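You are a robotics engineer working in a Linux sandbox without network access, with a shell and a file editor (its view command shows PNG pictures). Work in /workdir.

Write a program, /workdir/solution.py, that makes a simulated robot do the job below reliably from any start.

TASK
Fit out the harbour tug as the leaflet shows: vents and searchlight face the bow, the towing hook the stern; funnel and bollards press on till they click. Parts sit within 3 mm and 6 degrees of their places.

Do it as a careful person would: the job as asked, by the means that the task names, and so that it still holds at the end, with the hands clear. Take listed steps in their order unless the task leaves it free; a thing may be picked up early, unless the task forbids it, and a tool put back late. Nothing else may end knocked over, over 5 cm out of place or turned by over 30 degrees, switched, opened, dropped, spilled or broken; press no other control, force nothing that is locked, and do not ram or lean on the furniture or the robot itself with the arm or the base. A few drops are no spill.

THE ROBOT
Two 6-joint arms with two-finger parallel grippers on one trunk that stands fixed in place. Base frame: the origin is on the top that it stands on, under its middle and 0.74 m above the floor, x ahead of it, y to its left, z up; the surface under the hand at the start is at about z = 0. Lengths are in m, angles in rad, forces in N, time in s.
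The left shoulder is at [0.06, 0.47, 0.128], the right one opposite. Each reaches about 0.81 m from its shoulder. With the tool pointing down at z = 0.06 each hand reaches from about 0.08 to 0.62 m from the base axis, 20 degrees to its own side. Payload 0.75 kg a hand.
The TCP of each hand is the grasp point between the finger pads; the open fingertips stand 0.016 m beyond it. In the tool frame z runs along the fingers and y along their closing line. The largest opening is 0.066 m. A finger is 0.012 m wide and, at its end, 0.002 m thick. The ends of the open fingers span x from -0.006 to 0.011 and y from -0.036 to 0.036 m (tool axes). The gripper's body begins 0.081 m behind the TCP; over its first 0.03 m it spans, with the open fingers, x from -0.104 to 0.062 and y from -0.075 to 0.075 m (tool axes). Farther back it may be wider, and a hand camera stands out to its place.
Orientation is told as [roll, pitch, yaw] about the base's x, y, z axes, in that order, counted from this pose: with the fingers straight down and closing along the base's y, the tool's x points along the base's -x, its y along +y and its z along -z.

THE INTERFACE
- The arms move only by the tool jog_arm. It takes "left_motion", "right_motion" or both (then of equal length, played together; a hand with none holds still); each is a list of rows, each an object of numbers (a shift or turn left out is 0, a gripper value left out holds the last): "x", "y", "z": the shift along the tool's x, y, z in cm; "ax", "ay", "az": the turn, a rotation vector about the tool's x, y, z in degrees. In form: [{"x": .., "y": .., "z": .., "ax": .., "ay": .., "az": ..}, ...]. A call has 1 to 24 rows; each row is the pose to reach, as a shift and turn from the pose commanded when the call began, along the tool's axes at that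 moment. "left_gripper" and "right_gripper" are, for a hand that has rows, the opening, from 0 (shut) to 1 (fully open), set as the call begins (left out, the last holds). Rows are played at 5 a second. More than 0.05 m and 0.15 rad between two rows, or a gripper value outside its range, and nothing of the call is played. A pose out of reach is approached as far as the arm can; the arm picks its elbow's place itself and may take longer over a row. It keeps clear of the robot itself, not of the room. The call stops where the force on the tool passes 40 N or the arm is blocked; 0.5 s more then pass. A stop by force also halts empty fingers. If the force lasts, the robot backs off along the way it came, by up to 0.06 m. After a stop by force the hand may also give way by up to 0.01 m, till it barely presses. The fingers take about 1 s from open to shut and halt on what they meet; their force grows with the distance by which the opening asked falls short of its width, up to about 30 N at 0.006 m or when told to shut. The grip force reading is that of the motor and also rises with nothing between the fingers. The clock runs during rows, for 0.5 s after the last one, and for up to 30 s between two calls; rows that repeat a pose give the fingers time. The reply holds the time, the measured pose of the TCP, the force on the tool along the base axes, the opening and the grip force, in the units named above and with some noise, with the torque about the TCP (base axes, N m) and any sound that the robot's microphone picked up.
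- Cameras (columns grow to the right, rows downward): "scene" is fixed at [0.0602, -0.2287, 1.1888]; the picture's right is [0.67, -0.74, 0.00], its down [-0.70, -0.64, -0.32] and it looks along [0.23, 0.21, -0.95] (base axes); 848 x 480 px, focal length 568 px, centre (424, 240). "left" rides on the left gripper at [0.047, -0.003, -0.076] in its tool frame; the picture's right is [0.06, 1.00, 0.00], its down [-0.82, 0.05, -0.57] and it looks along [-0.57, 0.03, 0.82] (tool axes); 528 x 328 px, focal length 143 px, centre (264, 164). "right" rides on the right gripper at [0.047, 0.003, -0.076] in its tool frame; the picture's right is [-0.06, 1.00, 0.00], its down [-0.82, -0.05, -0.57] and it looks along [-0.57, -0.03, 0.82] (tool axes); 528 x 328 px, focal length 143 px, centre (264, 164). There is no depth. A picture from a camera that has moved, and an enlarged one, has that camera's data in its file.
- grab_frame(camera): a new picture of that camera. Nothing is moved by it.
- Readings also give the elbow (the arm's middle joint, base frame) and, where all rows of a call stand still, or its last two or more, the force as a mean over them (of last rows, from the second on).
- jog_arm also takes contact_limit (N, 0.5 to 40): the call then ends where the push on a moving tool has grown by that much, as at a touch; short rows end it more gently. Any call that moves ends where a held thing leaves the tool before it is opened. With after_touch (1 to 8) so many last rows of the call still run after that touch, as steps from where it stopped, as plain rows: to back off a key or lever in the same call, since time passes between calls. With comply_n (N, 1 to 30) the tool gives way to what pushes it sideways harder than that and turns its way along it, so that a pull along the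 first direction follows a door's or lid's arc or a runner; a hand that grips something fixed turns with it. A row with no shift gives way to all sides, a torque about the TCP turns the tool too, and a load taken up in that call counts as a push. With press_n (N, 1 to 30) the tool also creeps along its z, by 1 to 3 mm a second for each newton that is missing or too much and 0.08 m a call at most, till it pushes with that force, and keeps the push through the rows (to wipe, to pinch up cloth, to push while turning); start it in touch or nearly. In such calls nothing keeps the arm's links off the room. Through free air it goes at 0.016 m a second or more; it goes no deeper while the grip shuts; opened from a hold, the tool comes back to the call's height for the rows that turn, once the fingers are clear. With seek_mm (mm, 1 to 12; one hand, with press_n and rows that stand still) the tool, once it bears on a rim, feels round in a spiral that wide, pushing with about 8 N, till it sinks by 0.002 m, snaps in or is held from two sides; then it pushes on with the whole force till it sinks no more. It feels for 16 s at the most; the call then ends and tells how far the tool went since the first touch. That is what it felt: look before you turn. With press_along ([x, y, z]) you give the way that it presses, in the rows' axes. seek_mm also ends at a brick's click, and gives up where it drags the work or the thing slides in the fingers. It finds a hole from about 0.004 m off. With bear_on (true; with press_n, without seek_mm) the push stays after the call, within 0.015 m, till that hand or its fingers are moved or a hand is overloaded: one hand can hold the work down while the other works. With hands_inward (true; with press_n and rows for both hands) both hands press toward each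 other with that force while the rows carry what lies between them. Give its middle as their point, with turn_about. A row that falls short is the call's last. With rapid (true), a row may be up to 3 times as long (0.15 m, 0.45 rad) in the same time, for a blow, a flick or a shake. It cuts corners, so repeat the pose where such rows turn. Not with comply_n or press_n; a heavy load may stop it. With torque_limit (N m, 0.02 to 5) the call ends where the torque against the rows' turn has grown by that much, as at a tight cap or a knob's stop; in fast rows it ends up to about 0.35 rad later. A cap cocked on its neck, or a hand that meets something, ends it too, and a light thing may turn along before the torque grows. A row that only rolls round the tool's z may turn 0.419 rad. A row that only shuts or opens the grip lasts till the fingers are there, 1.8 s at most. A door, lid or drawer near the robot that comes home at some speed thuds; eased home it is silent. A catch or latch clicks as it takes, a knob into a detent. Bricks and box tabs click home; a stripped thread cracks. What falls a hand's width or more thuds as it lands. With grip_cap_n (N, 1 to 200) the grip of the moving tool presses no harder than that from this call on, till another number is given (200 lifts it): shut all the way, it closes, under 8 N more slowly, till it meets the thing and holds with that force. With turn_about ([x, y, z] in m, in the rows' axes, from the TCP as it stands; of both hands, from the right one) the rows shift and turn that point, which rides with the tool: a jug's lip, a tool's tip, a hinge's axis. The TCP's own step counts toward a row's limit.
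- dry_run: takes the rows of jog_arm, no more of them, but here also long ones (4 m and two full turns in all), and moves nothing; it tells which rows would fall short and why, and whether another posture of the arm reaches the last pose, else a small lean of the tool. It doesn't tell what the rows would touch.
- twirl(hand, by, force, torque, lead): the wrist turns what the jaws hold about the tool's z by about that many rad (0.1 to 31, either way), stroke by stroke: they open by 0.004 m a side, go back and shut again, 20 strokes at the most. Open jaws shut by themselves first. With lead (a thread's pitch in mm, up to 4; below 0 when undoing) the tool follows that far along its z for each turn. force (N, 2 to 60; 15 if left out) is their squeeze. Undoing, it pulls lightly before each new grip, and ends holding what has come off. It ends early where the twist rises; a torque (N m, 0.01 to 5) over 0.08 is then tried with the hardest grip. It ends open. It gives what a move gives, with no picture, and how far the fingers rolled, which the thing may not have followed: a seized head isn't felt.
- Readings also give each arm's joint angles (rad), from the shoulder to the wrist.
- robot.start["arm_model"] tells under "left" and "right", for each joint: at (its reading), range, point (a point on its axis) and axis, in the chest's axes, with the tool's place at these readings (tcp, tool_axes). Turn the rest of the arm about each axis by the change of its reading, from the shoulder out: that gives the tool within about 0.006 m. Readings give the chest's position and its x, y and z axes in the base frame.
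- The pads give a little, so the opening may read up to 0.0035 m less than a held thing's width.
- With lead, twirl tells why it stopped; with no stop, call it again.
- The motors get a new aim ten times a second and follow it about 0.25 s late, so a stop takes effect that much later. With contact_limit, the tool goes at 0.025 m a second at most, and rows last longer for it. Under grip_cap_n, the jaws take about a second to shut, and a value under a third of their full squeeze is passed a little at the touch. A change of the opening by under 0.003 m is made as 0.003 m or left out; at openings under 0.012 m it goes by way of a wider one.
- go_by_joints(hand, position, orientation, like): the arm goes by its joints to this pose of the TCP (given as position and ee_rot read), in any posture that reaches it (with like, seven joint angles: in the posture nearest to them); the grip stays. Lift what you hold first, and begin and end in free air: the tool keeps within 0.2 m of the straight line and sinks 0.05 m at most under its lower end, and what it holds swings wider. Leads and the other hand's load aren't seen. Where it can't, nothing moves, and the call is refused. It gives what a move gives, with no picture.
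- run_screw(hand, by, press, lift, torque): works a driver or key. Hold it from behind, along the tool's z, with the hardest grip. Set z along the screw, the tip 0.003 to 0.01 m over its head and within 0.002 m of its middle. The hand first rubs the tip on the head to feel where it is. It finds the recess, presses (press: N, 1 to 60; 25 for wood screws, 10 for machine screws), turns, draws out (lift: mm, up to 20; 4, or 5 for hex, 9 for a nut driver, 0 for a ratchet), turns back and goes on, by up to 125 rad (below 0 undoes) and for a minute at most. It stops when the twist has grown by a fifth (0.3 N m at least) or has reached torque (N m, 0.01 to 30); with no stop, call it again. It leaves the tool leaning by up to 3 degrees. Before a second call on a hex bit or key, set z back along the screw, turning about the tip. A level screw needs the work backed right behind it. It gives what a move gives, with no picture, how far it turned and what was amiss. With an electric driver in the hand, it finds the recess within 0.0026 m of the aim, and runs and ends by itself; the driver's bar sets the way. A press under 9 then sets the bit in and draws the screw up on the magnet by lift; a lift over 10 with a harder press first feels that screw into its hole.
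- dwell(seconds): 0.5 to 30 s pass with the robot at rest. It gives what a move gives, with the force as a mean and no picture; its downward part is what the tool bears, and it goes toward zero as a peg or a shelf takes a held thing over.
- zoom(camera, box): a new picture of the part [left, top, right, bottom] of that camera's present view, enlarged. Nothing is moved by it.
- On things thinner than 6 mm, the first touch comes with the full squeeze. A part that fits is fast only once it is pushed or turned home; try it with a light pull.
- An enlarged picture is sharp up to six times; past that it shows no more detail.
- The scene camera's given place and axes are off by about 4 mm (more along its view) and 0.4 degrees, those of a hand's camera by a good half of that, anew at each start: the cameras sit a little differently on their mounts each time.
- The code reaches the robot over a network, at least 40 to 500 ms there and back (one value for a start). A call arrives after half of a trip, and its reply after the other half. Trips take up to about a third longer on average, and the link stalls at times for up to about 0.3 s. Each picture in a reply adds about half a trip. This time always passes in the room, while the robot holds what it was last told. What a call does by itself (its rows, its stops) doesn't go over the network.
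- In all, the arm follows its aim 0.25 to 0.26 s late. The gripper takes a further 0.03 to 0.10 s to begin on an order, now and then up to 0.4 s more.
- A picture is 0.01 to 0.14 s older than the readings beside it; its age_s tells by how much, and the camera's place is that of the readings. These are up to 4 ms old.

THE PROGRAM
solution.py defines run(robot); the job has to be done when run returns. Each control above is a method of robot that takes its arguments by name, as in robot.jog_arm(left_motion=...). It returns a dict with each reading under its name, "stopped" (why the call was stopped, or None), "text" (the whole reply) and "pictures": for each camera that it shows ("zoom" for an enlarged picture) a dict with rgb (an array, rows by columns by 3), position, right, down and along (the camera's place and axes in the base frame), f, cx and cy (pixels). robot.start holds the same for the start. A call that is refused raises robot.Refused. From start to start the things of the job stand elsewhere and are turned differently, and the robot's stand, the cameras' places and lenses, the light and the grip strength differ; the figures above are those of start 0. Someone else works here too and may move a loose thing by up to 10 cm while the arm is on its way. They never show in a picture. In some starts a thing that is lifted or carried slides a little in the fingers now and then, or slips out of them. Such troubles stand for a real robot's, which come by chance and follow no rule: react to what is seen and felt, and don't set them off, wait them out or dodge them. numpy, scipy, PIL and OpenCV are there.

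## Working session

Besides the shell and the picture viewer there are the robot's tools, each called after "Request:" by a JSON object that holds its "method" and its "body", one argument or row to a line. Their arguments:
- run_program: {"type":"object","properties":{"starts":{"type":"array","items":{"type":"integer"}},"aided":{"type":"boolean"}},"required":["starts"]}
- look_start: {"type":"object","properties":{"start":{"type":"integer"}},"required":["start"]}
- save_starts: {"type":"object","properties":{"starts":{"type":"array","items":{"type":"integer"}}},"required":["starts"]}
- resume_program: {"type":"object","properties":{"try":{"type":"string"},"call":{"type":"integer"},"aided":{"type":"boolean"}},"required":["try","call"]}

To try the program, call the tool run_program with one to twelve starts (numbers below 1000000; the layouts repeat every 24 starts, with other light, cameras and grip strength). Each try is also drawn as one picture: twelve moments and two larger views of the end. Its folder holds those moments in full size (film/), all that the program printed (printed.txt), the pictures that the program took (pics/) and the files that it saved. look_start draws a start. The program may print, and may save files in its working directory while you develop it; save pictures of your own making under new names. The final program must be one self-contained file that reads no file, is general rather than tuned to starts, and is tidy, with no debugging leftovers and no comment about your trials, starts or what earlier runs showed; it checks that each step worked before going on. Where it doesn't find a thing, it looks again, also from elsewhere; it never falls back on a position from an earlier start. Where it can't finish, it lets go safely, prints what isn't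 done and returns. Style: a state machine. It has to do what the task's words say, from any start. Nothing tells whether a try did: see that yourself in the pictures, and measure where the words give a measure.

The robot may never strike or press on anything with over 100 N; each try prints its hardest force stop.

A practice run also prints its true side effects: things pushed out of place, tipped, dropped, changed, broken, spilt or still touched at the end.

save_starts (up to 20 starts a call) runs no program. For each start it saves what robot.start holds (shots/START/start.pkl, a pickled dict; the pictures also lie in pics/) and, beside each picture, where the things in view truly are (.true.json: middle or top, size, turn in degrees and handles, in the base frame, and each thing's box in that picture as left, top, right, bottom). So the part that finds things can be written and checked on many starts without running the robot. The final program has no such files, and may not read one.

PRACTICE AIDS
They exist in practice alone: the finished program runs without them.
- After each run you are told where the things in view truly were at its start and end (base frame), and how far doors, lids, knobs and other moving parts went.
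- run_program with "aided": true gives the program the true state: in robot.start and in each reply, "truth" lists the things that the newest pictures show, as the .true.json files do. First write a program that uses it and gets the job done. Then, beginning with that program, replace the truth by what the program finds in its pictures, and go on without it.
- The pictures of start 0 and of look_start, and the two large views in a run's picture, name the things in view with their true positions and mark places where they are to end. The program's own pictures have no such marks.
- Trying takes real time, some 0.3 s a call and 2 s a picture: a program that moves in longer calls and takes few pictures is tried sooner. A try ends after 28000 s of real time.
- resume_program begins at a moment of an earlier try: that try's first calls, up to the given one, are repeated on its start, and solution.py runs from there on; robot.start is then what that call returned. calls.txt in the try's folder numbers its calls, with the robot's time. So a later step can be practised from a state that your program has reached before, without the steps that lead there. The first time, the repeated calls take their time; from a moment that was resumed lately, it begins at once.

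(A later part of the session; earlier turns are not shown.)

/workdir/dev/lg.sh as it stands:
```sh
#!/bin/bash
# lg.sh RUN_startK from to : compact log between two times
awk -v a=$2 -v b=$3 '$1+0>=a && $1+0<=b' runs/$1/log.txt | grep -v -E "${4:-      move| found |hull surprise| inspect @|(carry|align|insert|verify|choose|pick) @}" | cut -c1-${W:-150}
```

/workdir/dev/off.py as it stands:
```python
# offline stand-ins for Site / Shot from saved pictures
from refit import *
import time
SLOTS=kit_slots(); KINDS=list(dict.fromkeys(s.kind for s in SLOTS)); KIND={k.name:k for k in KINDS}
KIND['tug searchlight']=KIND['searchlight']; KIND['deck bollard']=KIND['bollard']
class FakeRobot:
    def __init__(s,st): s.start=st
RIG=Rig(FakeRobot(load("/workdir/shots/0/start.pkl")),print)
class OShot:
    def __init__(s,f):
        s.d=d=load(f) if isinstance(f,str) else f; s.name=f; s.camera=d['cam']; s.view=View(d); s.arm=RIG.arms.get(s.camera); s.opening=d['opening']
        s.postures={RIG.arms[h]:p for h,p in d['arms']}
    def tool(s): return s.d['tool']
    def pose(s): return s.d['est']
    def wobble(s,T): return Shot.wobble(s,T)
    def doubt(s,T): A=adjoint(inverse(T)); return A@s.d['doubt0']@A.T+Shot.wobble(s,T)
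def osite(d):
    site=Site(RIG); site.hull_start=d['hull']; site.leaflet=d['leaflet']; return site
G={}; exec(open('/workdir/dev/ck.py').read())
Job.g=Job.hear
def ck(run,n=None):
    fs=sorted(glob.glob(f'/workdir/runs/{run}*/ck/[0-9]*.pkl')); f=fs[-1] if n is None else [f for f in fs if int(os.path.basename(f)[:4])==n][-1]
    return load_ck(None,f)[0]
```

Request:
{"method": "run_program", "body": {
  "starts": [2053,3013,3037,3061,3085,3109]
}}

```text
start 2053: the program ran to its end; ended at 383 s after 336 calls; force stops 0; side effects: none; picture: runs/048_start2053/film.png
truly, at the start (base frame, m): ballast weight middle [0.036, -0.264, 0.011], turned 150.0 degrees; drive motor middle [0.228, 0.075, 0.014], turned 138.0 degrees; battery pack middle [0.49, -0.204, 0.013], turned -177.0 degrees; radio receiver middle [0.273, -0.529, 0.011], turned 19.0 degrees; engine casing middle [0.125, 0.115, 0.023], turned 74.0 degrees; cowl vent middle [0.32, 0.263, 0.021], turned -172.0 degrees; cowl vent middle [0.171, -0.15, 0.021], turned 101.0 degrees; deckhouse middle [0.426, -0.503, 0.025], turned 112.0 degrees; wheelhouse middle [0.049, -0.166, 0.02], turned 93.0 degrees; wheelhouse roof middle [0.522, -0.285, 0.01], turned -169.0 degrees; tug searchlight middle [0.191, -0.215, 0.013], turned 15.0 degrees; mast middle [0.534, -0.407, 0.065], turned -162.0 degrees; anchor winch middle [0.178, -0.387, 0.015], turned -17.0 degrees; towing post middle [0.518, 0.095, 0.014], turned -146.0 degrees; lifeboat middle [0.478, 0.041, 0.013], turned -5.0 degrees; funnel middle [0.288, 0.008, 0.016], turned -101.0 degrees
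truly, at the end (base frame, m): battery pack middle [0.37, -0.171, 0.077], turned -90.0 degrees; radio receiver middle [0.37, -0.214, 0.075], turned -90.0 degrees; engine casing middle [0.369, -0.092, 0.087], turned -90.0 degrees; cowl vent middle [0.32, 0.263, 0.021], turned -172.0 degrees; cowl vent middle [0.171, -0.15, 0.021], turned 101.0 degrees; deckhouse middle [0.426, -0.503, 0.025], turned 112.0 degrees; wheelhouse middle [0.049, -0.166, 0.02], turned 93.0 degrees; wheelhouse roof middle [0.522, -0.285, 0.01], turned -169.0 degrees; tug searchlight middle [0.191, -0.215, 0.013], turned 15.0 degrees; mast middle [0.534, -0.407, 0.065], turned -162.0 degrees; anchor winch middle [0.178, -0.387, 0.015], turned -17.0 degrees; towing post middle [0.263, 0.158, 0.014], turned 0.0 degrees; lifeboat middle [0.443, 0.259, 0.013], turned 0.0 degrees; funnel middle [0.288, 0.008, 0.016], turned -101.0 degrees; deck bollard middle [0.23, -0.16, 0.008], turned 4.0 degrees; deck bollard middle [0.2, -0.001, 0.008], turned -13.0 degrees
fitted 5 time 383.0 real 467 cpu 55

start 3013: the program ran to its end; ended at 424 s after 321 calls; force stops 0; side effects: none; picture: runs/048_start3013/film.png
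truly, at the start (base frame, m): ballast weight middle [0.036, -0.264, 0.011], turned 150.0 degrees; drive motor middle [0.228, 0.075, 0.014], turned 138.0 degrees; battery pack middle [0.49, -0.204, 0.013], turned -177.0 degrees; radio receiver middle [0.273, -0.529, 0.011], turned 19.0 degrees; engine casing middle [0.125, 0.115, 0.023], turned 74.0 degrees; cowl vent middle [0.32, 0.263, 0.021], turned -172.0 degrees; cowl vent middle [0.171, -0.15, 0.021], turned 101.0 degrees; deckhouse middle [0.426, -0.503, 0.025], turned 112.0 degrees; wheelhouse middle [0.049, -0.166, 0.02], turned 93.0 degrees; wheelhouse roof middle [0.522, -0.285, 0.01], turned -169.0 degrees; tug searchlight middle [0.191, -0.215, 0.013], turned 15.0 degrees; mast middle [0.534, -0.407, 0.065], turned -162.0 degrees; anchor winch middle [0.178, -0.387, 0.015], turned -17.0 degrees; towing post middle [0.518, 0.095, 0.014], turned -146.0 degrees; lifeboat middle [0.478, 0.041, 0.013], turned -5.0 degrees; funnel middle [0.288, 0.008, 0.016], turned -101.0 degrees
truly, at the end (base frame, m): drive motor middle [0.37, -0.071, 0.078], turned -90.0 degrees; battery pack middle [0.37, -0.171, 0.077], turned 90.0 degrees; radio receiver middle [0.37, -0.214, 0.075], turned 90.0 degrees; engine casing middle [0.369, -0.092, 0.087], turned -90.0 degrees; cowl vent middle [0.32, 0.263, 0.021], turned -172.0 degrees; cowl vent middle [0.171, -0.15, 0.021], turned 101.0 degrees; deckhouse middle [0.426, -0.503, 0.025], turned 112.0 degrees; wheelhouse middle [0.049, -0.166, 0.02], turned 93.0 degrees; wheelhouse roof middle [0.522, -0.285, 0.01], turned -169.0 degrees; tug searchlight middle [0.191, -0.215, 0.013], turned 15.0 degrees; mast middle [0.534, -0.407, 0.065], turned -162.0 degrees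; anchor winch middle [0.178, -0.387, 0.015], turned -17.0 degrees; towing post middle [0.265, 0.158, 0.014], turned -3.0 degrees; lifeboat middle [0.444, 0.261, 0.013], turned -180.0 degrees; funnel middle [0.288, 0.008, 0.016], turned -101.0 degrees; deck bollard middle [0.23, -0.16, 0.008], turned 4.0 degrees
fitted 5 time 423.7 real 513 cpu 59

start 3037: the program ran to its end; ended at 401 s after 324 calls; force stops 0; side effects: none; picture: runs/048_start3037/film.png
truly, at the start (base frame, m): ballast weight middle [0.036, -0.264, 0.011], turned 150.0 degrees; drive motor middle [0.228, 0.075, 0.014], turned 138.0 degrees; battery pack middle [0.49, -0.204, 0.013], turned -177.0 degrees; radio receiver middle [0.274, -0.529, 0.011], turned 19.0 degrees; engine casing middle [0.125, 0.115, 0.023], turned 74.0 degrees; cowl vent middle [0.32, 0.263, 0.021], turned -172.0 degrees; cowl vent middle [0.171, -0.15, 0.021], turned 101.0 degrees; deckhouse middle [0.426, -0.503, 0.025], turned 112.0 degrees; wheelhouse middle [0.049, -0.166, 0.02], turned 93.0 degrees; wheelhouse roof middle [0.522, -0.285, 0.01], turned -169.0 degrees; tug searchlight middle [0.191, -0.214, 0.013], turned 15.0 degrees; mast middle [0.534, -0.407, 0.065], turned -162.0 degrees; anchor winch middle [0.178, -0.387, 0.015], turned -17.0 degrees; towing post middle [0.518, 0.095, 0.014], turned -146.0 degrees; lifeboat middle [0.478, 0.041, 0.013], turned -5.0 degrees; funnel middle [0.288, 0.008, 0.016], turned -101.0 degrees
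truly, at the end (base frame, m): ballast weight middle [0.37, -0.113, 0.075], turned 91.0 degrees; battery pack middle [0.37, -0.171, 0.077], turned -90.0 degrees; radio receiver middle [0.37, -0.214, 0.075], turned 90.0 degrees; engine casing middle [0.37, -0.092, 0.087], turned -90.0 degrees; cowl vent middle [0.32, 0.263, 0.021], turned -172.0 degrees; cowl vent middle [0.171, -0.15, 0.021], turned 101.0 degrees; deckhouse middle [0.426, -0.503, 0.025], turned 112.0 degrees; wheelhouse middle [0.049, -0.166, 0.02], turned 93.0 degrees; wheelhouse roof middle [0.522, -0.285, 0.01], turned -169.0 degrees; tug searchlight middle [0.191, -0.214, 0.013], turned 15.0 degrees; mast middle [0.534, -0.407, 0.065], turned -162.0 degrees; anchor winch middle [0.178, -0.387, 0.015], turned -17.0 degrees; towing post middle [0.518, 0.095, 0.014], turned -146.0 degrees; lifeboat middle [0.478, 0.041, 0.013], turned -5.0 degrees; funnel middle [0.288, 0.008, 0.016], turned -101.0 degrees; deck bollard middle [0.23, -0.16, 0.008], turned 4.0 degrees
fitted 5 time 401.1 real 480 cpu 67

start 3061: the program ran to its end; ended at 413 s after 319 calls; force stops 0; side effects: none; picture: runs/048_start3061/film.png
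truly, at the start (base frame, m): ballast weight middle [0.036, -0.264, 0.011], turned 150.0 degrees; drive motor middle [0.228, 0.075, 0.014], turned 138.0 degrees; battery pack middle [0.49, -0.204, 0.013], turned -177.0 degrees; radio receiver middle [0.274, -0.529, 0.011], turned 19.0 degrees; engine casing middle [0.125, 0.115, 0.023], turned 74.0 degrees; cowl vent middle [0.32, 0.263, 0.021], turned -172.0 degrees; cowl vent middle [0.171, -0.15, 0.021], turned 101.0 degrees; deckhouse middle [0.426, -0.503, 0.025], turned 112.0 degrees; wheelhouse middle [0.049, -0.166, 0.02], turned 93.0 degrees; wheelhouse roof middle [0.522, -0.285, 0.01], turned -169.0 degrees; tug searchlight middle [0.191, -0.214, 0.013], turned 15.0 degrees; mast middle [0.534, -0.407, 0.065], turned -162.0 degrees; anchor winch middle [0.178, -0.387, 0.015], turned -17.0 degrees; towing post middle [0.518, 0.095, 0.014], turned -146.0 degrees; lifeboat middle [0.478, 0.041, 0.013], turned -5.0 degrees; funnel middle [0.288, 0.008, 0.016], turned -101.0 degrees
truly, at the end (base frame, m): ballast weight middle [0.37, -0.113, 0.075], turned -90.0 degrees; drive motor middle [0.37, -0.071, 0.078], turned -90.0 degrees; battery pack middle [0.37, -0.172, 0.077], turned -90.0 degrees; radio receiver middle [0.37, -0.214, 0.075], turned 90.0 degrees; engine casing middle [0.37, -0.091, 0.087], turned -90.0 degrees; cowl vent middle [0.32, 0.263, 0.021], turned -172.0 degrees; cowl vent middle [0.171, -0.15, 0.021], turned 101.0 degrees; deckhouse middle [0.426, -0.503, 0.025], turned 112.0 degrees; wheelhouse middle [0.049, -0.166, 0.02], turned 93.0 degrees; wheelhouse roof middle [0.522, -0.285, 0.01], turned -169.0 degrees; tug searchlight middle [0.191, -0.214, 0.013], turned 15.0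 degrees; mast middle [0.534, -0.407, 0.065], turned -162.0 degrees; anchor winch middle [0.178, -0.387, 0.015], turned -17.0 degrees; towing post middle [0.518, 0.095, 0.014], turned -146.0 degrees; lifeboat middle [0.443, 0.26, 0.013], turned 180.0 degrees; funnel middle [0.288, 0.008, 0.016], turned -101.0 degrees
fitted 5 time 412.9 real 480 cpu 65

start 3085: the program ran to its end; ended at 658 s after 520 calls; force stops 0; side effects: none; picture: runs/048_start3085/film.png
truly, at the start (base frame, m): ballast weight middle [0.036, -0.264, 0.011], turned 150.0 degrees; drive motor middle [0.228, 0.075, 0.014], turned 138.0 degrees; battery pack middle [0.49, -0.204, 0.013], turned -177.0 degrees; radio receiver middle [0.274, -0.529, 0.011], turned 19.0 degrees; engine casing middle [0.125, 0.115, 0.023], turned 74.0 degrees; cowl vent middle [0.32, 0.263, 0.021], turned -172.0 degrees; cowl vent middle [0.171, -0.15, 0.021], turned 101.0 degrees; deckhouse middle [0.426, -0.503, 0.025], turned 112.0 degrees; wheelhouse middle [0.049, -0.166, 0.02], turned 93.0 degrees; wheelhouse roof middle [0.522, -0.285, 0.01], turned -169.0 degrees; tug searchlight middle [0.191, -0.214, 0.013], turned 15.0 degrees; mast middle [0.534, -0.407, 0.065], turned -162.0 degrees; anchor winch middle [0.178, -0.387, 0.015], turned -17.0 degrees; towing post middle [0.518, 0.095, 0.014], turned -146.0 degrees; lifeboat middle [0.478, 0.041, 0.013], turned -5.0 degrees; funnel middle [0.288, 0.008, 0.016], turned -101.0 degrees
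truly, at the end (base frame, m): ballast weight middle [0.37, -0.113, 0.075], turned 90.0 degrees; drive motor middle [0.37, -0.071, 0.078], turned 90.0 degrees; battery pack middle [0.37, -0.171, 0.077], turned -90.0 degrees; radio receiver middle [0.37, -0.214, 0.075], turned 90.0 degrees; engine casing middle [0.369, -0.092, 0.087], turned -90.0 degrees; cowl vent middle [0.32, 0.263, 0.021], turned -172.0 degrees; cowl vent middle [0.171, -0.15, 0.021], turned 101.0 degrees; deckhouse middle [0.426, -0.503, 0.025], turned 112.0 degrees; wheelhouse middle [0.049, -0.166, 0.02], turned 93.0 degrees; wheelhouse roof middle [0.522, -0.285, 0.01], turned -169.0 degrees; mast middle [0.534, -0.407, 0.065], turned -162.0 degrees; anchor winch middle [0.178, -0.387, 0.015], turned -17.0 degrees; towing post middle [0.518, 0.095, 0.014], turned -146.0 degrees; lifeboat middle [0.478, 0.041, 0.013], turned -5.0 degrees; funnel middle [0.288, 0.008, 0.016], turned -101.0 degrees; deck bollard middle [0.23, -0.16, 0.008], turned 4.0 degrees
fitted 5 time 657.8 real 825 cpu 158

start 3109: the program ran to its end; ended at 384 s after 325 calls; force stops 0; side effects: none; picture: runs/048_start3109/film.png
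truly, at the start (base frame, m): ballast weight middle [0.036, -0.264, 0.011], turned 150.0 degrees; drive motor middle [0.228, 0.075, 0.014], turned 138.0 degrees; battery pack middle [0.49, -0.204, 0.013], turned -177.0 degrees; radio receiver middle [0.273, -0.529, 0.011], turned 19.0 degrees; engine casing middle [0.125, 0.115, 0.023], turned 74.0 degrees; cowl vent middle [0.32, 0.263, 0.021], turned -172.0 degrees; cowl vent middle [0.171, -0.15, 0.021], turned 101.0 degrees; deckhouse middle [0.426, -0.503, 0.025], turned 112.0 degrees; wheelhouse middle [0.049, -0.166, 0.02], turned 93.0 degrees; wheelhouse roof middle [0.522, -0.285, 0.01], turned -169.0 degrees; tug searchlight middle [0.191, -0.215, 0.013], turned 15.0 degrees; mast middle [0.534, -0.407, 0.065], turned -162.0 degrees; anchor winch middle [0.178, -0.387, 0.015], turned -17.0 degrees; towing post middle [0.518, 0.095, 0.014], turned -146.0 degrees; lifeboat middle [0.478, 0.041, 0.013], turned -5.0 degrees; funnel middle [0.288, 0.008, 0.016], turned -101.0 degrees
truly, at the end (base frame, m): drive motor middle [0.37, -0.071, 0.078], turned -90.0 degrees; battery pack middle [0.37, -0.172, 0.077], turned -90.0 degrees; radio receiver middle [0.37, -0.214, 0.075], turned 90.0 degrees; engine casing middle [0.37, -0.091, 0.087], turned -90.0 degrees; cowl vent middle [0.32, 0.263, 0.021], turned -172.0 degrees; cowl vent middle [0.171, -0.15, 0.021], turned 101.0 degrees; deckhouse middle [0.426, -0.503, 0.025], turned 112.0 degrees; wheelhouse middle [0.049, -0.166, 0.02], turned 93.0 degrees; wheelhouse roof middle [0.522, -0.285, 0.01], turned -169.0 degrees; tug searchlight middle [0.191, -0.215, 0.013], turned 15.0 degrees; mast middle [0.534, -0.407, 0.065], turned -162.0 degrees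; anchor winch middle [0.178, -0.387, 0.015], turned -17.0 degrees; towing post middle [0.518, 0.095, 0.014], turned -146.0 degrees; lifeboat middle [0.478, 0.041, 0.013], turned -5.0 degrees; funnel middle [0.288, 0.008, 0.016], turned -101.0 degrees; deck bollard middle [0.23, -0.16, 0.008], turned 4.0 degrees
fitted 5 time 383.4 real 457 cpu 49
```

```bash
cd /workdir && for r in runs/048_*; do echo $r; cat $r/events.txt | cut -c1-160; done; W=170 dev/lg.sh 048_start3085 225 620 'ground|bear|#.*grip|inspect|seated' | head -120
```

```text
runs/048_start2053

runs/048_start3013

runs/048_start3037
261s    grasp False bollard w 0.0 of 22.0
264s look_about bollard
runs/048_start3061
345s    grasp False bollard w 0.0 of 22.0
348s look_about bollard
367s    grasp False bollard w 0.0 of 22.0
371s look_about bollard
runs/048_start3085
275s shove bollard
304s look_about bollard
320s shove bollard
320s TROUBLE shove bollard there is no free way
320s shove bollard
320s TROUBLE shove bollard there is no free way
320s shove bollard
320s TROUBLE shove bollard there is no free way
320s shove bollard
368s look_about bollard
runs/048_start3109

 227.1    #132 confirm radio receiver sup0.83 n158 tint0.91 sh1.00 s125 [-2.5 -1.9 -1.5  0.   0.4 -0.6]
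 227.1 pick @213
 228.5       move [ 0.3  0.6 -0.9  0.2 -0.   0.3]  
 229.6       move [ 0.2  0.3 -0.1  0.1 -0.   0.1]  
 230.7       move [ 0.2  0.8  0.5  0.1 -0.   0.1]  
 235.2    grasp True radio receiver w 20.8 of 22.0
 236.2       move [ 0.5  0.4 -0.1 -0.1 -0.  -0.1]  
 236.2 carry @219
 239.8 align @220
 239.8    #134 hull surprise [-0.   0.1  0.   0.  -0.  -0. ] rest [-0.   0.1  0.   0.  -0.  -0. ]
 239.8 insert @222
 241.4       move [-0.5 -0.2  1.2  0.  -0.2  0. ]  
 242.6       move [ 0.1 -0.4 -1.8  0.   0.3 -0. ] push 2 [0.7, 1.2, 6.4]
 243.9       move [-0.  -0.  -0.6 -0.   0.   0. ] push 7 [-2.4, -1.7, 0.4]
 243.9    TRY radio receiver True 1 [ 0.  -0.2 -0.4  0.4  0.   0.1] rise -0.3 lean 1
 245.1       move [ 0.1 -0.4  0.  -0.   0.  -0.1] push 2 [-4.9, -4.3, -0.8]
 248.0       move [-0.5  0.2  1.4  0.1 -0.1  0.1]  
 248.0 verify @229
 248.0    #136 hull surprise [-0.2  0.3 -0.2  0.   0.   0. ] rest [-0.1  0.3 -0.2  0.   0.   0. ]
 248.0 choose @231
 248.0 review @231
 252.0 verify @232
 252.0    #138 hull surprise [-0.4  0.4  0.  -0.  -0.1 -0.2] rest [-0.3  0.2 -0.   0.  -0.  -0.1]
 252.0 choose @234
 252.0 review @234
 253.8 verify @235
 253.8    #140 hull surprise [ 0.7  0.6  0.7  0.2 -0.  -0.1] rest [ 0.5  0.4  0.5  0.1 -0.  -0. ]
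 253.8 choose @237
 253.8 review @237
 253.8 verify @237
 253.8    #142 hull surprise [ 0.7  0.5  0.6  0.1 -0.  -0. ] rest [ 0.5  0.4  0.4  0.1 -0.  -0. ]
 253.8 choose @239
 253.8 review @239
 253.8 verify @239
 253.8    #144 hull surprise [ 0.6  0.4  0.4  0.1 -0.  -0. ] rest [ 0.4  0.3  0.3  0.1 -0.  -0. ]
 253.8 choose @241
 253.8 plan_move @241
 253.8 approach @241 bollard left w12 [47d o13 c16.6 sk28|38d o15 c1.3] stage [456. -29.   7.]
 275.3    #146 confirm bollard sup0.67 n135 tint0.33 sh1.00 s39 [-0.9 -5.9  0.2  0.2 -0.   0.9]
 275.3 choose @245
 275.3 plan_move @245
 275.3 shove @245
 275.3 EVENT shove bollard
 289.3       move [ 1.6 -2.3 -0.2  0.  -0.4 -0.1]  
 293.6       move [-0.8  3.5  0.2  0.2 -0.2 -0.1]  
 295.8       move [-0.2 -0.2 -0.9 -0.  -0.1  0. ]  
 296.9       move [-1.   0.4 -0.5 -0.1  0.1  0. ]  
 300.6       move [ 1.5  0.7  0.5 -0.2 -0.2 -0.2]  
 301.6       move [ 0.9 -1.5  1.   0.1 -0.  -0.2]  
 303.6       move [-0.7  0.4 -0.7 -0.  -0.2  0.1]  
 303.6 look_about @253
 303.6 EVENT look_about bollard
 303.6 search_deck @255
 303.6 survey @255
 319.7    #170 found bollard [ 437. -113.    7.] up0.0 sh0.83 True
 319.7 choose @279
 319.7 plan_move @279
 319.7 shove @279
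 319.7 EVENT shove bollard
 319.7 EVENT TROUBLE shove bollard there is no free way
 319.7 recover @279
 319.7 choose @279
 319.7 plan_move @279
 319.7 shove @279
 319.7 EVENT shove bollard
 319.7 EVENT TROUBLE shove bollard there is no free way
 319.7 recover @279
 319.7 choose @279
 319.7 plan_move @279
 319.7 shove @279
 319.7 EVENT shove bollard
 319.7 EVENT TROUBLE shove bollard there is no free way
 319.7 recover @279
 319.7 choose @279
 319.7 plan_move @279
 319.7 shove @279
 319.7 EVENT shove bollard
 360.3       move [ 0.7  1.2  2.  -0.  -0.2 -0. ]  
 362.0       move [-0.6  0.3 -0.  -0.1  0.1 -0. ]  
 363.1       move [-0.3 -0.  -1.  -0.1  0.1 -0. ]  
 365.2       move [ 0.5 -0.6  0.8 -0.2 -0.3 -0.1]  
 366.2       move [-0.3  0.5 -0.3  0.   0.   0. ]  
 367.7       move [ 0.9 -1.   0.7 -0.3  0.2 -0.2]  
 367.7 look_about @287
 367.7 EVENT look_about bollard
 367.7 search_deck @288
 367.7 survey @288
 431.1    #227 found cowl vent [ 176. -150.   21.] up1.0 sh1.00 True
 515.7    #285 found bollard [ 431. -105.    8.] up-0.0 sh0.98 True
 515.7 choose @431
 515.7 plan_move @431
 515.7 approach @431 engine casing right w58 [7d o8 c0.5 sk0|8d o8 c0.2] seat [129. 116.  23.]
 536.8    #289 confirm engine casing sup0.86 n302 tint0.88 sh1.00 s491 [ 1.3 -0.1 -1.2  0.1 -0.1 -0.2]
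 536.8 pick @434
 538.2       move [-0.4 -0.2 -0.8 -0.1 -0.2  0.1]  
 539.5       move [ 0.6  0.6  1.   0.1 -0.1 -0.1]  
 540.6       move [-0.   0.3  1.2  0.   0.  -0.1]  
 541.7       move [-0.7 -0.8 -3.2 -0.2  0.1 -0. ]  
 542.5       move [-0.5 -0.5 -1.1 -0.2 -0.   0. ]  
 547.5    grasp True engine casing w 56.9 of 58.0
 548.6       move [-0.8 -0.6  0.   0.   0.1 -0. ]  
 548.6 carry @442
 555.0 align @444
 555.0    #291 hull surprise [ 0.2  0.4  1.1  0.  -0.1 -0. ] rest [ 0.2  0.3  0.9  0.  -0.  -0. ]
 555.0 insert @446
 556.8       move [-0.4 -0.1 -0.3  0.   0.1  0.1]  
 557.9       move [ 0.2 -1.8 -1.2 -0.4  0.2 -0. ] push 2 [0.6, -1.1, 8.1]
 559.4       move [ 0.3  0.  -5.3 -0.3  0.2 -0. ] push 13 [1.1, 0.8, 24.5]
 561.5       move [-0.3  1.5 -1.2 -0.1  0.1 -0.1]  
 561.5    TRY engine casing False 1 [ 0.   2.  23.3  8.  -0.1 -0.1] rise 29.8 lean 8
 562.7       move [-0.6 -0.3 -0.7  0.   0.  -0.1]  
 563.7 carry @454
 570.1 align @456
 570.1    #295 confirm cowl vent sup0.56 n42 tint0.50 sh1.00 s47 [-0.3 -0.7 -0.5 -0.   0.  -0.4]
 570.1    #295 confirm bollard sup0.31 n22 tint0.70 sh0.88 s19 [ 0.1 -0.5 -0.3 -0.  -0.   1.3]
 570.1    #295 confirm bollard sup0.34 n17 tint0.71 sh0.93 s19 [0.2 0.4 0.2 0.  0.  0.6]
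 570.1    #295 confirm bollard sup0.44 n21 tint0.69 sh0.96 s31 [ 0.3 -0.2 -0.1 -0.  -0.   0.1]
 570.1    #295 confirm bollard sup0.21 n21 tint0.72 sh1.00 s9 [-0.9 -0.9 -0.5 -0.1 -0.  -0.5]
 570.1    #295 confirm funnel sup0.60 n27 tint0.57 sh0.63 s55 [-1.5 -0.1 -0.5 -0.  -0.   0.1]
 570.1 set_down @458
```

```bash
cd /workdir && ls runs/048_start3085/ck | tr '\n' ' '; for s in 2053 3013 3037 3061 3109; do echo; echo $s; W=170 dev/lg.sh 048_start$s 200 620 | grep -E "approach.*(bollard|lifeboat|post)|confirm bollard|grasp.*boll|found bollard"; done
```

```text
0027_survey.pkl 0138_choose.pkl 0148_align.pkl 0160_verify.pkl 0162_choose.pkl 0172_align.pkl 0188_verify.pkl 0190_choose.pkl 0199_align.pkl 0209_verify.pkl 0211_choose.pkl 0220_align.pkl 0229_verify.pkl 0231_choose.pkl 0232_verify.pkl 0234_choose.pkl 0235_verify.pkl 0237_choose.pkl 0237_verify.pkl 0239_choose.pkl 0239_verify.pkl 0241_choose.pkl 0245_choose.pkl 0253_look_about.pkl 0255_search_deck.pkl 0255_survey.pkl 0279_choose.pkl 0279_recover.pkl 0287_look_about.pkl 0288_search_deck.pkl 0288_survey.pkl 0431_choose.pkl 0444_align.pkl 0456_align.pkl 0463_choose.pkl 0474_align.pkl 0487_align.pkl 0495_choose.pkl 0498_choose.pkl 0509_align.pkl start.pkl 
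2053
 247.2 approach @253 lifeboat left w25 [7d o14 c2.5 sk0|8d o14 c0.1] stage [483.  44.  13.]
 284.7 approach @273 towing post left w14 [22d o14 c1.9 sk0|22d o14 c0.5] stage [523.  94.  15.]
 318.5 approach @293 bollard left w12 [50d o12 c13.6 sk21|38d o15 c1.3] stage [454. -28.   7.]
 324.3    #158 confirm bollard sup0.68 n128 tint0.28 sh1.00 s33 [ 0.4 -4.6  0.5  0.2 -0.1  0.3]
 332.6    grasp True bollard w 13.3 of 12.0

3013
 276.8 approach @240 lifeboat left w25 [8d o14 c2.0 sk0|8d o14 c0.1] stage [484.  45.  14.]
 326.1 approach @262 towing post left w14 [23d o14 c1.9 sk0|22d o14 c0.5] stage [523.  94.  16.]
 355.6 approach @279 bollard left w12 [51d o12 c15.3 side sk21|38d o15 c1.3] stage [454. -32.   8.]
 360.9    #155 confirm bollard sup0.78 n131 tint0.31 sh1.00 s46 [ 0.3 -2.3  2.2  0.  -0.   0.2]
 370.0    grasp True bollard w 13.3 of 12.0

3037
 239.8 approach @208 bollard right w22 [34d o12 c15.0 sk32|30d o14 c2.1] stage [452. -31.   7.]
 249.4    #113 confirm bollard sup0.66 n137 tint0.44 sh1.00 s43 [ 2.7  0.  -0.8 -0.1  0.  -1. ]
 249.4 approach @210 bollard right w22 [34d o12 c10.2 sk32|30d o14 c2.1] stage [455. -31.   7.]
 250.7    #114 confirm bollard sup0.66 n125 tint0.37 sh1.00 s34 [ 0.5 -0.2 -0.2 -0.1  0.   1.3]
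 260.7 EVENT    grasp False bollard w 0.0 of 22.0

3061
 267.4 approach @241 lifeboat left w25 [8d o14 c2.0 sk0|8d o14 c0.1] stage [484.  45.  15.]
 319.6 approach @265 bollard right w22 [27d o15 c13.3 sk32|7d o14 c1.0] stage [454. -32.   7.]
 332.9    #151 confirm bollard sup0.63 n132 tint0.41 sh1.00 s36 [-0.5  1.  -0.4 -0.1  0.   0.2]
 344.6 EVENT    grasp False bollard w 0.0 of 22.0
 348.5 approach @282 bollard right w22 [34d o12 c17.0 sk32|0d o14 c0.0] stage [447. -29.   7.]
 356.1    #156 confirm bollard sup0.65 n133 tint0.41 sh1.00 s39 [-0.1 -0.4 -1.  -0.1  0.1  0.5]
 367.4 EVENT    grasp False bollard w 0.0 of 22.0

3109
```

```bash
cd /workdir && cat dev/lg.sh; for s in 3037 3061 3109; do echo; echo $s; grep -E "approach|confirm bollard|grasp.*boll|found bollard|survey|shove" runs/048_start$s/log.txt | awk '$1>150' | cut -c1-170; done
```

```text
#!/bin/bash
# lg.sh RUN_startK from to : compact log between two times
awk -v a=$2 -v b=$3 '$1+0>=a && $1+0<=b' runs/$1/log.txt | grep -v -E "${4:-      move| found |hull surprise| inspect @|(carry|align|insert|verify|choose|pick) @}" | cut -c1-${W:-150}

3037
 152.0 approach @132 ballast weight right w26 [0d o14 c0.0 sk0|0d o14 c0.0] seat [  40. -264.   11.]
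 182.8 approach @155 battery pack right w19 [0d o15 c0.0 sk0|0d o15 c0.0] seat [ 494. -201.   13.]
 208.2 approach @176 radio receiver right w22 [0d o14 c0.0 sk0|0d o14 c0.0] seat [ 278. -527.   11.]
 239.8 approach @208 bollard right w22 [34d o12 c15.0 sk32|30d o14 c2.1] stage [452. -31.   7.]
 249.4    #113 confirm bollard sup0.66 n137 tint0.44 sh1.00 s43 [ 2.7  0.  -0.8 -0.1  0.  -1. ]
 249.4 approach @210 bollard right w22 [34d o12 c10.2 sk32|30d o14 c2.1] stage [455. -31.   7.]
 250.7    #114 confirm bollard sup0.66 n125 tint0.37 sh1.00 s34 [ 0.5 -0.2 -0.2 -0.1  0.   1.3]
 260.7 EVENT    grasp False bollard w 0.0 of 22.0
 264.1 survey @223
 297.0    #144 found bollard [433. -21.   7.] up-0.0 sh0.87 False
 318.9    #154 found bollard [433. -19.   7.] up0.0 sh0.46 False
 339.9    #166 found bollard [434. -22.   8.] up-0.0 sh0.94 True
 339.9 approach @289 engine casing right w58 [7d o8 c0.5 sk0|8d o8 c0.2] seat [130. 117.  23.]

3061
 178.0 approach @167 ballast weight right w26 [1d o14 c0.0 sk0|0d o14 c0.0] seat [  37. -265.   11.]
 208.0 approach @188 battery pack right w19 [1d o15 c0.0 sk0|0d o15 c0.0] seat [ 495. -201.   15.]
 234.7 approach @209 radio receiver right w22 [1d o14 c0.0 sk0|0d o14 c0.0] seat [ 276. -525.   11.]
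 267.4 approach @241 lifeboat left w25 [8d o14 c2.0 sk0|8d o14 c0.1] stage [484.  45.  15.]
 319.6    #150 found bollard [454. -32.   7.] up-0.0 sh1.00 True
 319.6 approach @265 bollard right w22 [27d o15 c13.3 sk32|7d o14 c1.0] stage [454. -32.   7.]
 332.9    #151 confirm bollard sup0.63 n132 tint0.41 sh1.00 s36 [-0.5  1.  -0.4 -0.1  0.   0.2]
 344.6 EVENT    grasp False bollard w 0.0 of 22.0
 348.5    #154 found bollard [447. -29.   7.] up-0.0 sh1.00 True
 348.5 approach @282 bollard right w22 [34d o12 c17.0 sk32|0d o14 c0.0] stage [447. -29.   7.]
 356.1    #156 confirm bollard sup0.65 n133 tint0.41 sh1.00 s39 [-0.1 -0.4 -1.  -0.1  0.1  0.5]
 367.4 EVENT    grasp False bollard w 0.0 of 22.0
 371.4    #161 found bollard [435. -25.   7.] up-0.0 sh1.00 True
 371.4 approach @299 engine casing right w58 [7d o8 c0.7 sk0|8d o8 c0.2] seat [127. 119.  23.]

3109
 151.5    #129 found bollard [ 400. -355.    8.] up0.0 sh0.74 True
 161.9 approach @165 drive motor right w21 [1d o14 c0.3 sk0|0d o14 c0.0] seat [232.  74.  15.]
 195.9 approach @188 ballast weight right w26 [1d o14 c0.0 sk0|0d o14 c0.0] seat [  38. -264.   11.]
 225.3 approach @210 battery pack right w19 [0d o15 c0.0 sk0|0d o15 c0.0] seat [ 492. -201.   13.]
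 253.6 approach @231 radio receiver right w22 [1d o14 c0.0 sk0|0d o14 c0.0] seat [ 272. -527.   12.]
 289.0 approach @263 engine casing right w58 [8d o8 c0.8 sk0|8d o8 c0.2] seat [128. 120.  23.]
 354.2 approach @305 engine casing right w58 [8d o8 c0.4 sk0|15d o8 c0.3] seat [130. 113.  28.]
```

```bash
cd /workdir && for r in 026_start13 027_start37 029_start61 031_start1021 047_start2053; do echo $r; grep -E "approach.*bollard.*\[ ?4[3-6]|grasp.*boll|shove|approach.*(lifeboat|post)" runs/$r/log.txt | head -8 | cut -c1-150; done; W=190 dev/lg.sh 048_start3037 249 265 xxx; ls runs/048_start3037 runs/048_start3037/pics | head -30; cat dev/show.py | head -30
```

```text
026_start13
 237.2 shove @249
 237.2 EVENT shove towing post
 264.6 approach @258 lifeboat left w25 [8d o14 c1.5 sk0|8d o14 c0.1] stage [477.  49.  15.]
 299.7 shove @281
 299.7 EVENT shove bollard
 310.9 shove @285
 310.9 EVENT shove bollard
 535.3    grasp True bollard w 13.2 of 12.0
027_start37
 312.7 shove @241
 312.7 EVENT shove bollard
 340.9 approach @253 bollard left w12 [40d o18 c8.5 sk14|53d o15 c2.3] stage [457.   4.   7.]
 359.2 approach @257 bollard left w12 [40d o18 c7.2 sk14|53d o15 c2.3] stage [458.  -1.   7.]
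 360.9 approach @259 bollard left w12 [40d o18 c6.0 sk14|53d o15 c2.3] stage [459.  -0.   8.]
 362.7 approach @261 bollard left w12 [40d o18 c6.6 sk14|53d o15 c2.3] stage [459.  -1.   7.]
 375.7    grasp True bollard w 13.5 of 12.0
 516.2    grasp True bollard w 13.3 of 12.0
029_start61
 392.3    grasp True bollard w 13.4 of 12.0
 425.1    grasp True bollard w 13.4 of 12.0
 537.2    grasp True bollard w 13.3 of 12.0
 574.3    grasp True bollard w 13.5 of 12.0
 663.0    grasp True bollard w 11.4 of 12.0
 676.7 approach @500 bollard right w12 [45d o14 c2.8 sk0|45d o10 c3.0] seat [ 230. -300.    7.]
 688.8    grasp True bollard w 13.2 of 12.0
 727.1 approach @536 lifeboat left w25 [11d o14 c1.8 sk8|8d o14 c0.1] stage [482.  41.  14.]
031_start1021
 269.0 approach @273 bollard left w12 [47d o13 c16.6 sk28|38d o14 c1.3] stage [456. -27.   7.]
 295.8 approach @276 lifeboat left w25 [8d o14 c2.1 sk0|8d o14 c0.1] stage [484.  45.  14.]
 337.4 approach @296 lifeboat left w26 [13d o18 c3.5 sk14|14d o14 c0.7] stage [482.  24.  12.]
 374.1 approach @315 towing post left w14 [23d o14 c2.1 sk0|22d o14 c0.5] stage [523.  94.  16.]
 402.3 approach @332 bollard left w12 [50d o12 c13.3 sk21|38d o15 c1.3] stage [454. -30.   8.]
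 416.8    grasp True bollard w 13.6 of 12.0
 565.0    grasp True bollard w 11.9 of 12.0
 609.4    grasp True bollard w 11.7 of 12.0
047_start2053
 234.2 shove @239
 234.2 EVENT shove bollard
 426.8    grasp True bollard w 12.7 of 12.0
 458.0    grasp True bollard w 13.4 of 12.0
 587.8 approach @468 bollard left w22 [24d o15 c5.2 sk8|7d o14 c0.2] stage [438.  34.   7.]
 611.9    grasp True bollard w 21.5 of 22.0
 640.2    grasp True bollard w 13.3 of 12.0
 691.2    grasp True bollard w 13.8 of 12.0
 249.4    #113 confirm bollard sup0.66 n137 tint0.44 sh1.00 s43 [ 2.7  0.  -0.8 -0.1  0.  -1. ]
 249.4 approach @210 bollard right w22 [34d o12 c10.2 sk32|30d o14 c2.1] stage [455. -31.   7.]
 250.7    #114 confirm bollard sup0.66 n125 tint0.37 sh1.00 s34 [ 0.5 -0.2 -0.2 -0.1  0.   1.3]
 250.7 pick @212
 251.9       move [-0.   1.   0.6 -0.   0.   0.2]  
 253.3       move [ 0.9 -0.5 -2.1 -0.1 -0.2  0.2]  
 254.2       move [ 1.4 -0.5  3.4  0.2 -0.2 -0. ]  
 255.0       move [ 1.5 -0.6  3.3  0.4  0.2 -0.2]  
 256.0       move [ 1.4 -0.6  3.3  0.6 -0.1 -0.3]  
 260.7 EVENT    grasp False bollard w 0.0 of 22.0
 264.1       move [-0.6  0.4 -6.9 -0.3  0.2  0.2]  
 264.1 look_about @221
 264.1 EVENT look_about bollard
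 264.1 search_deck @223
 264.1 survey @223
runs/048_start3037:
calls.txt
ck
d
events.txt
film
film.png
log.txt
moves.pkl
pics
printed.txt
solution.py

runs/048_start3037/pics:
000_left.json
000_left.png
000_right.json
000_right.png
000_scene.json
000_scene.png
004_scene.json
004_scene.png
005_scene.json
005_scene.png
006_zoom.json
006_zoom.png
007_zoom.json
007_zoom.png
009_zoom.json
009_zoom.png
# show.py run n n n ... [-o]: pictures with overlay of believed things
from off import *
run=sys.argv[1]; ims=[]; W=int(os.environ.get('W',528))
for n in sys.argv[2:]:
    f=glob.glob(f'runs/{run}*/d/{int(n):03d}_*.pkl')[0]; d=load(f); v=View(d,d['est'])
    items=[(KIND[t[0]].model,t[1] if t[4] is None else d['tool']@t[4]) for t in d['things'] if t[5] and (t[4] is None or d['tool'] is not None)] if os.environ.get('O') else []
    im=overlay(v,items,1,6) if items else v.rgb[...,::-1].copy()
    cv2.putText(im,os.path.basename(f)[:-4],(3,14),0,.5,(0,255,255),1); ims.append(im)
sheet(ims,'t1.png',min(len(ims),int(os.environ.get('C',3))),W)
```

```bash
cd /workdir && grep -n "def hull" -A60 src/d_things.py | cut -c1-170; grep -n "HAND_BODY =" -B22 -A12 src/*.py | cut -d- -f3- | cut -c1-170
```

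```text
36:def hull_model():
37-    """The hull on its stand: x runs to the bow, from between the hatches; z runs up from the table."""
38-    stations = np.arange(23)
39-    x = 8 - 220 * np.cos(np.pi * stations / 22)
40-    y = [0, 12.84, 24.88, 36, 45.79, 54, 60.41, 64.97, 67.89, 69.41, 69.9, 69.9, 69.69, 68.09, 64.74, 59.3, 51.99,
41-         43.14, 33.12, 23.07, 13.26, 5.18, 0]
42-    z = DECK + np.interp(stations, [0, 12, 13, 14, 15, 16, 17, 18, 19, 22],
43-                         [6.94, 7.38, 8.15, 9.52, 11.2, 13.17, 15.29, 17.62, 19.12, 22.03])
44-    half = np.c_[x, y, z]
45-    outer = np.r_[half, half[-2:0:-1] * [1, -1, 1]]
46-    faces, corners = (unit(np.cross(UP, np.roll(outer, -1, 0) - np.roll(outer, k, 0))) for k in (0, 1))
47-    inner = outer - 3.15 * corners
48-    lines = [drawn_lines(inner, UP, tone=(0, 0, 1)), drawn_lines(outer, UP, faces, crease=0, tone=[-0.33] * 3)]
49-    lines += [drawn_lines(oblong(DECK, 93, 59, side * 50.5), UP, tone=(-1, 0, 0.6)) for side in (1, -1)]
50-    fittings = [pin(6, DECK, 8, x, side * y) for x, y in ((-157, 37), (130, 40)) for side in (1, -1)]
51-    fittings += [stud(length, width, DECK, 8, x)
52-                 for x, length, width in ((-167, 22, 6), (-111, 6, 6), (118, 6, 6), (163, 8, 18))]
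53-    plan = outer[:, :2]
54-    rail = [prism(np.r_[plan[[k - 1, k]], inner[[k, k - 1], :2]], DECK, outer[[k - 1, k, k, k - 1], 2])
55-            for k in range(len(outer))]
56-    deck = [prism(clipped(plan + 2 * corners[:, :2], low, high), BAY_FLOOR, DECK) for low, high in (
57-        ((-300, -99), (-97, 99)), ((97, -99), (300, 99)), ((-97, 29.5), (97, 99)), ((-97, -99), (97, -29.5)),
58-        ((-4, -30), (4, 30)))]
59-    body = Solid([np.c_[plan[::2] * scale, np.full(22, z)] for z, scale in (
60-        (12, (0.72, 0.45)), (25, (0.85, 0.73)), (45, (0.96, 0.97)), (BAY_FLOOR, (1.0, 1.05)))])
61-    return Model(fittings, lines, rail + deck + [body, block(296, 96, 0, 8, x=4), block(350, 30, 0, 20, x=4)])
62-
63-
64-def clipped(outline, low, high):
65-    """The part of a convex outline that lies within a box."""
66-    box = np.float32([low, (high[0], low[1]), high, (low[0], high[1])])
67-    return cv2.intersectConvexConvex(np.float32(outline), box)[1][:, 0].astype(float)
68-
69-
70-def leaflet_model():
71-    """The leaflet on its prop, from the middle of its lower edge; x runs away from the reader."""
72-    lean = frame(axes=rot_y(-60 * DEG))
73-    return Model([block(299, 423, -1.5, 0, x=149.5, place=lean)], bulk=[block(190, 423, 0, 3, x=98)])
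74-
75-
76-def ballast_weight(length=33.9, width=25.8, height=22, rounding=1):
77-    return Model([block(length, width, 0, height, "lead", rounding)])
78-
79-
80-def battery_pack(length=34.4, width=19, height=25.9, rounding=2.5, strap=5.6):
81-    return Model([block(length, width, 0, height, "blue", rounding),
82-                  block(strap, width + 0.6, 0.5, height + 0.4, "white", 0.8)])
83-
84-
85-def radio_receiver(length=28, width=22, height=22, rounding=1.8, label=18, label_width=6):
86-    return Model([block(length, width, 0, height, "green", rounding),
87-                  block(label, label_width, height - 1, height + 0.4, "black")])
88-
89-
90-def drive_motor(length=34.3, width=22, plate=7, diameter=21, drum=30, axle=17.3, band=6, saddle=27.5, saddle_width=15.5):
91-    ends = [(-drum / 2, diameter - 2), (1 - drum / 2, diameter), (drum / 2 - 1, diameter), (drum / 2, diameter - 2)]
92-    return Model([block(length, width, 0, plate, "black", 0.6), block(saddle, saddle_width, plate, 10, "black", crease=0),
93-                  turned(ends, "steel", place=along_x(axle), crease=0.3),
94-                  turned([(-band / 2, diameter + 0.3), (band / 2, diameter + 0.3)], "red", place=along_x(axle))])
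95-
96-
    return solids


def finger_model(opening):
    solids = finger_solids(opening)
    model = Model(solids[::3], bulk=solids[1:3] + solids[4:])
    model.edges[(model.edges[:, 2] < 0) & (model.edges[:, 5] < 0), 13:15] = 0
    return model


def standing_things():
    """The camera's pole and the arms' feet, in the base frame."""
    pole = frame([0, 0, 0.09], rot_y(-17 * DEG))
    solids = [turned([(0, 104), (45, 104)], sides=12), turned([(45, 100), (100, 84)], sides=8),
              turned([(0, 52), (700, 52)], sides=8, place=pole)]
    for y in (470, -470):
        solids += [turned([(0, 212), (12, 212)], x=60, y=y, sides=12), turned([(12, 136), (85, 136)], x=60, y=y, sides=12),
                   turned([(85, 112), (165, 112)], x=60, y=y, sides=12), block(150, 124, 0, 65, x=-50, y=y)]
    return [(solid, np.eye(4)) for solid in solids]


HULL, LEAFLET = hull_model(), leaflet_model()
81, x=1.5), block(86, 52, -150, -88, x=-63), block(44, 32, -105, -69, x=42),
             block(62, 72, -230, -112)]
LINK = block(76, 84, -35, 335)
```

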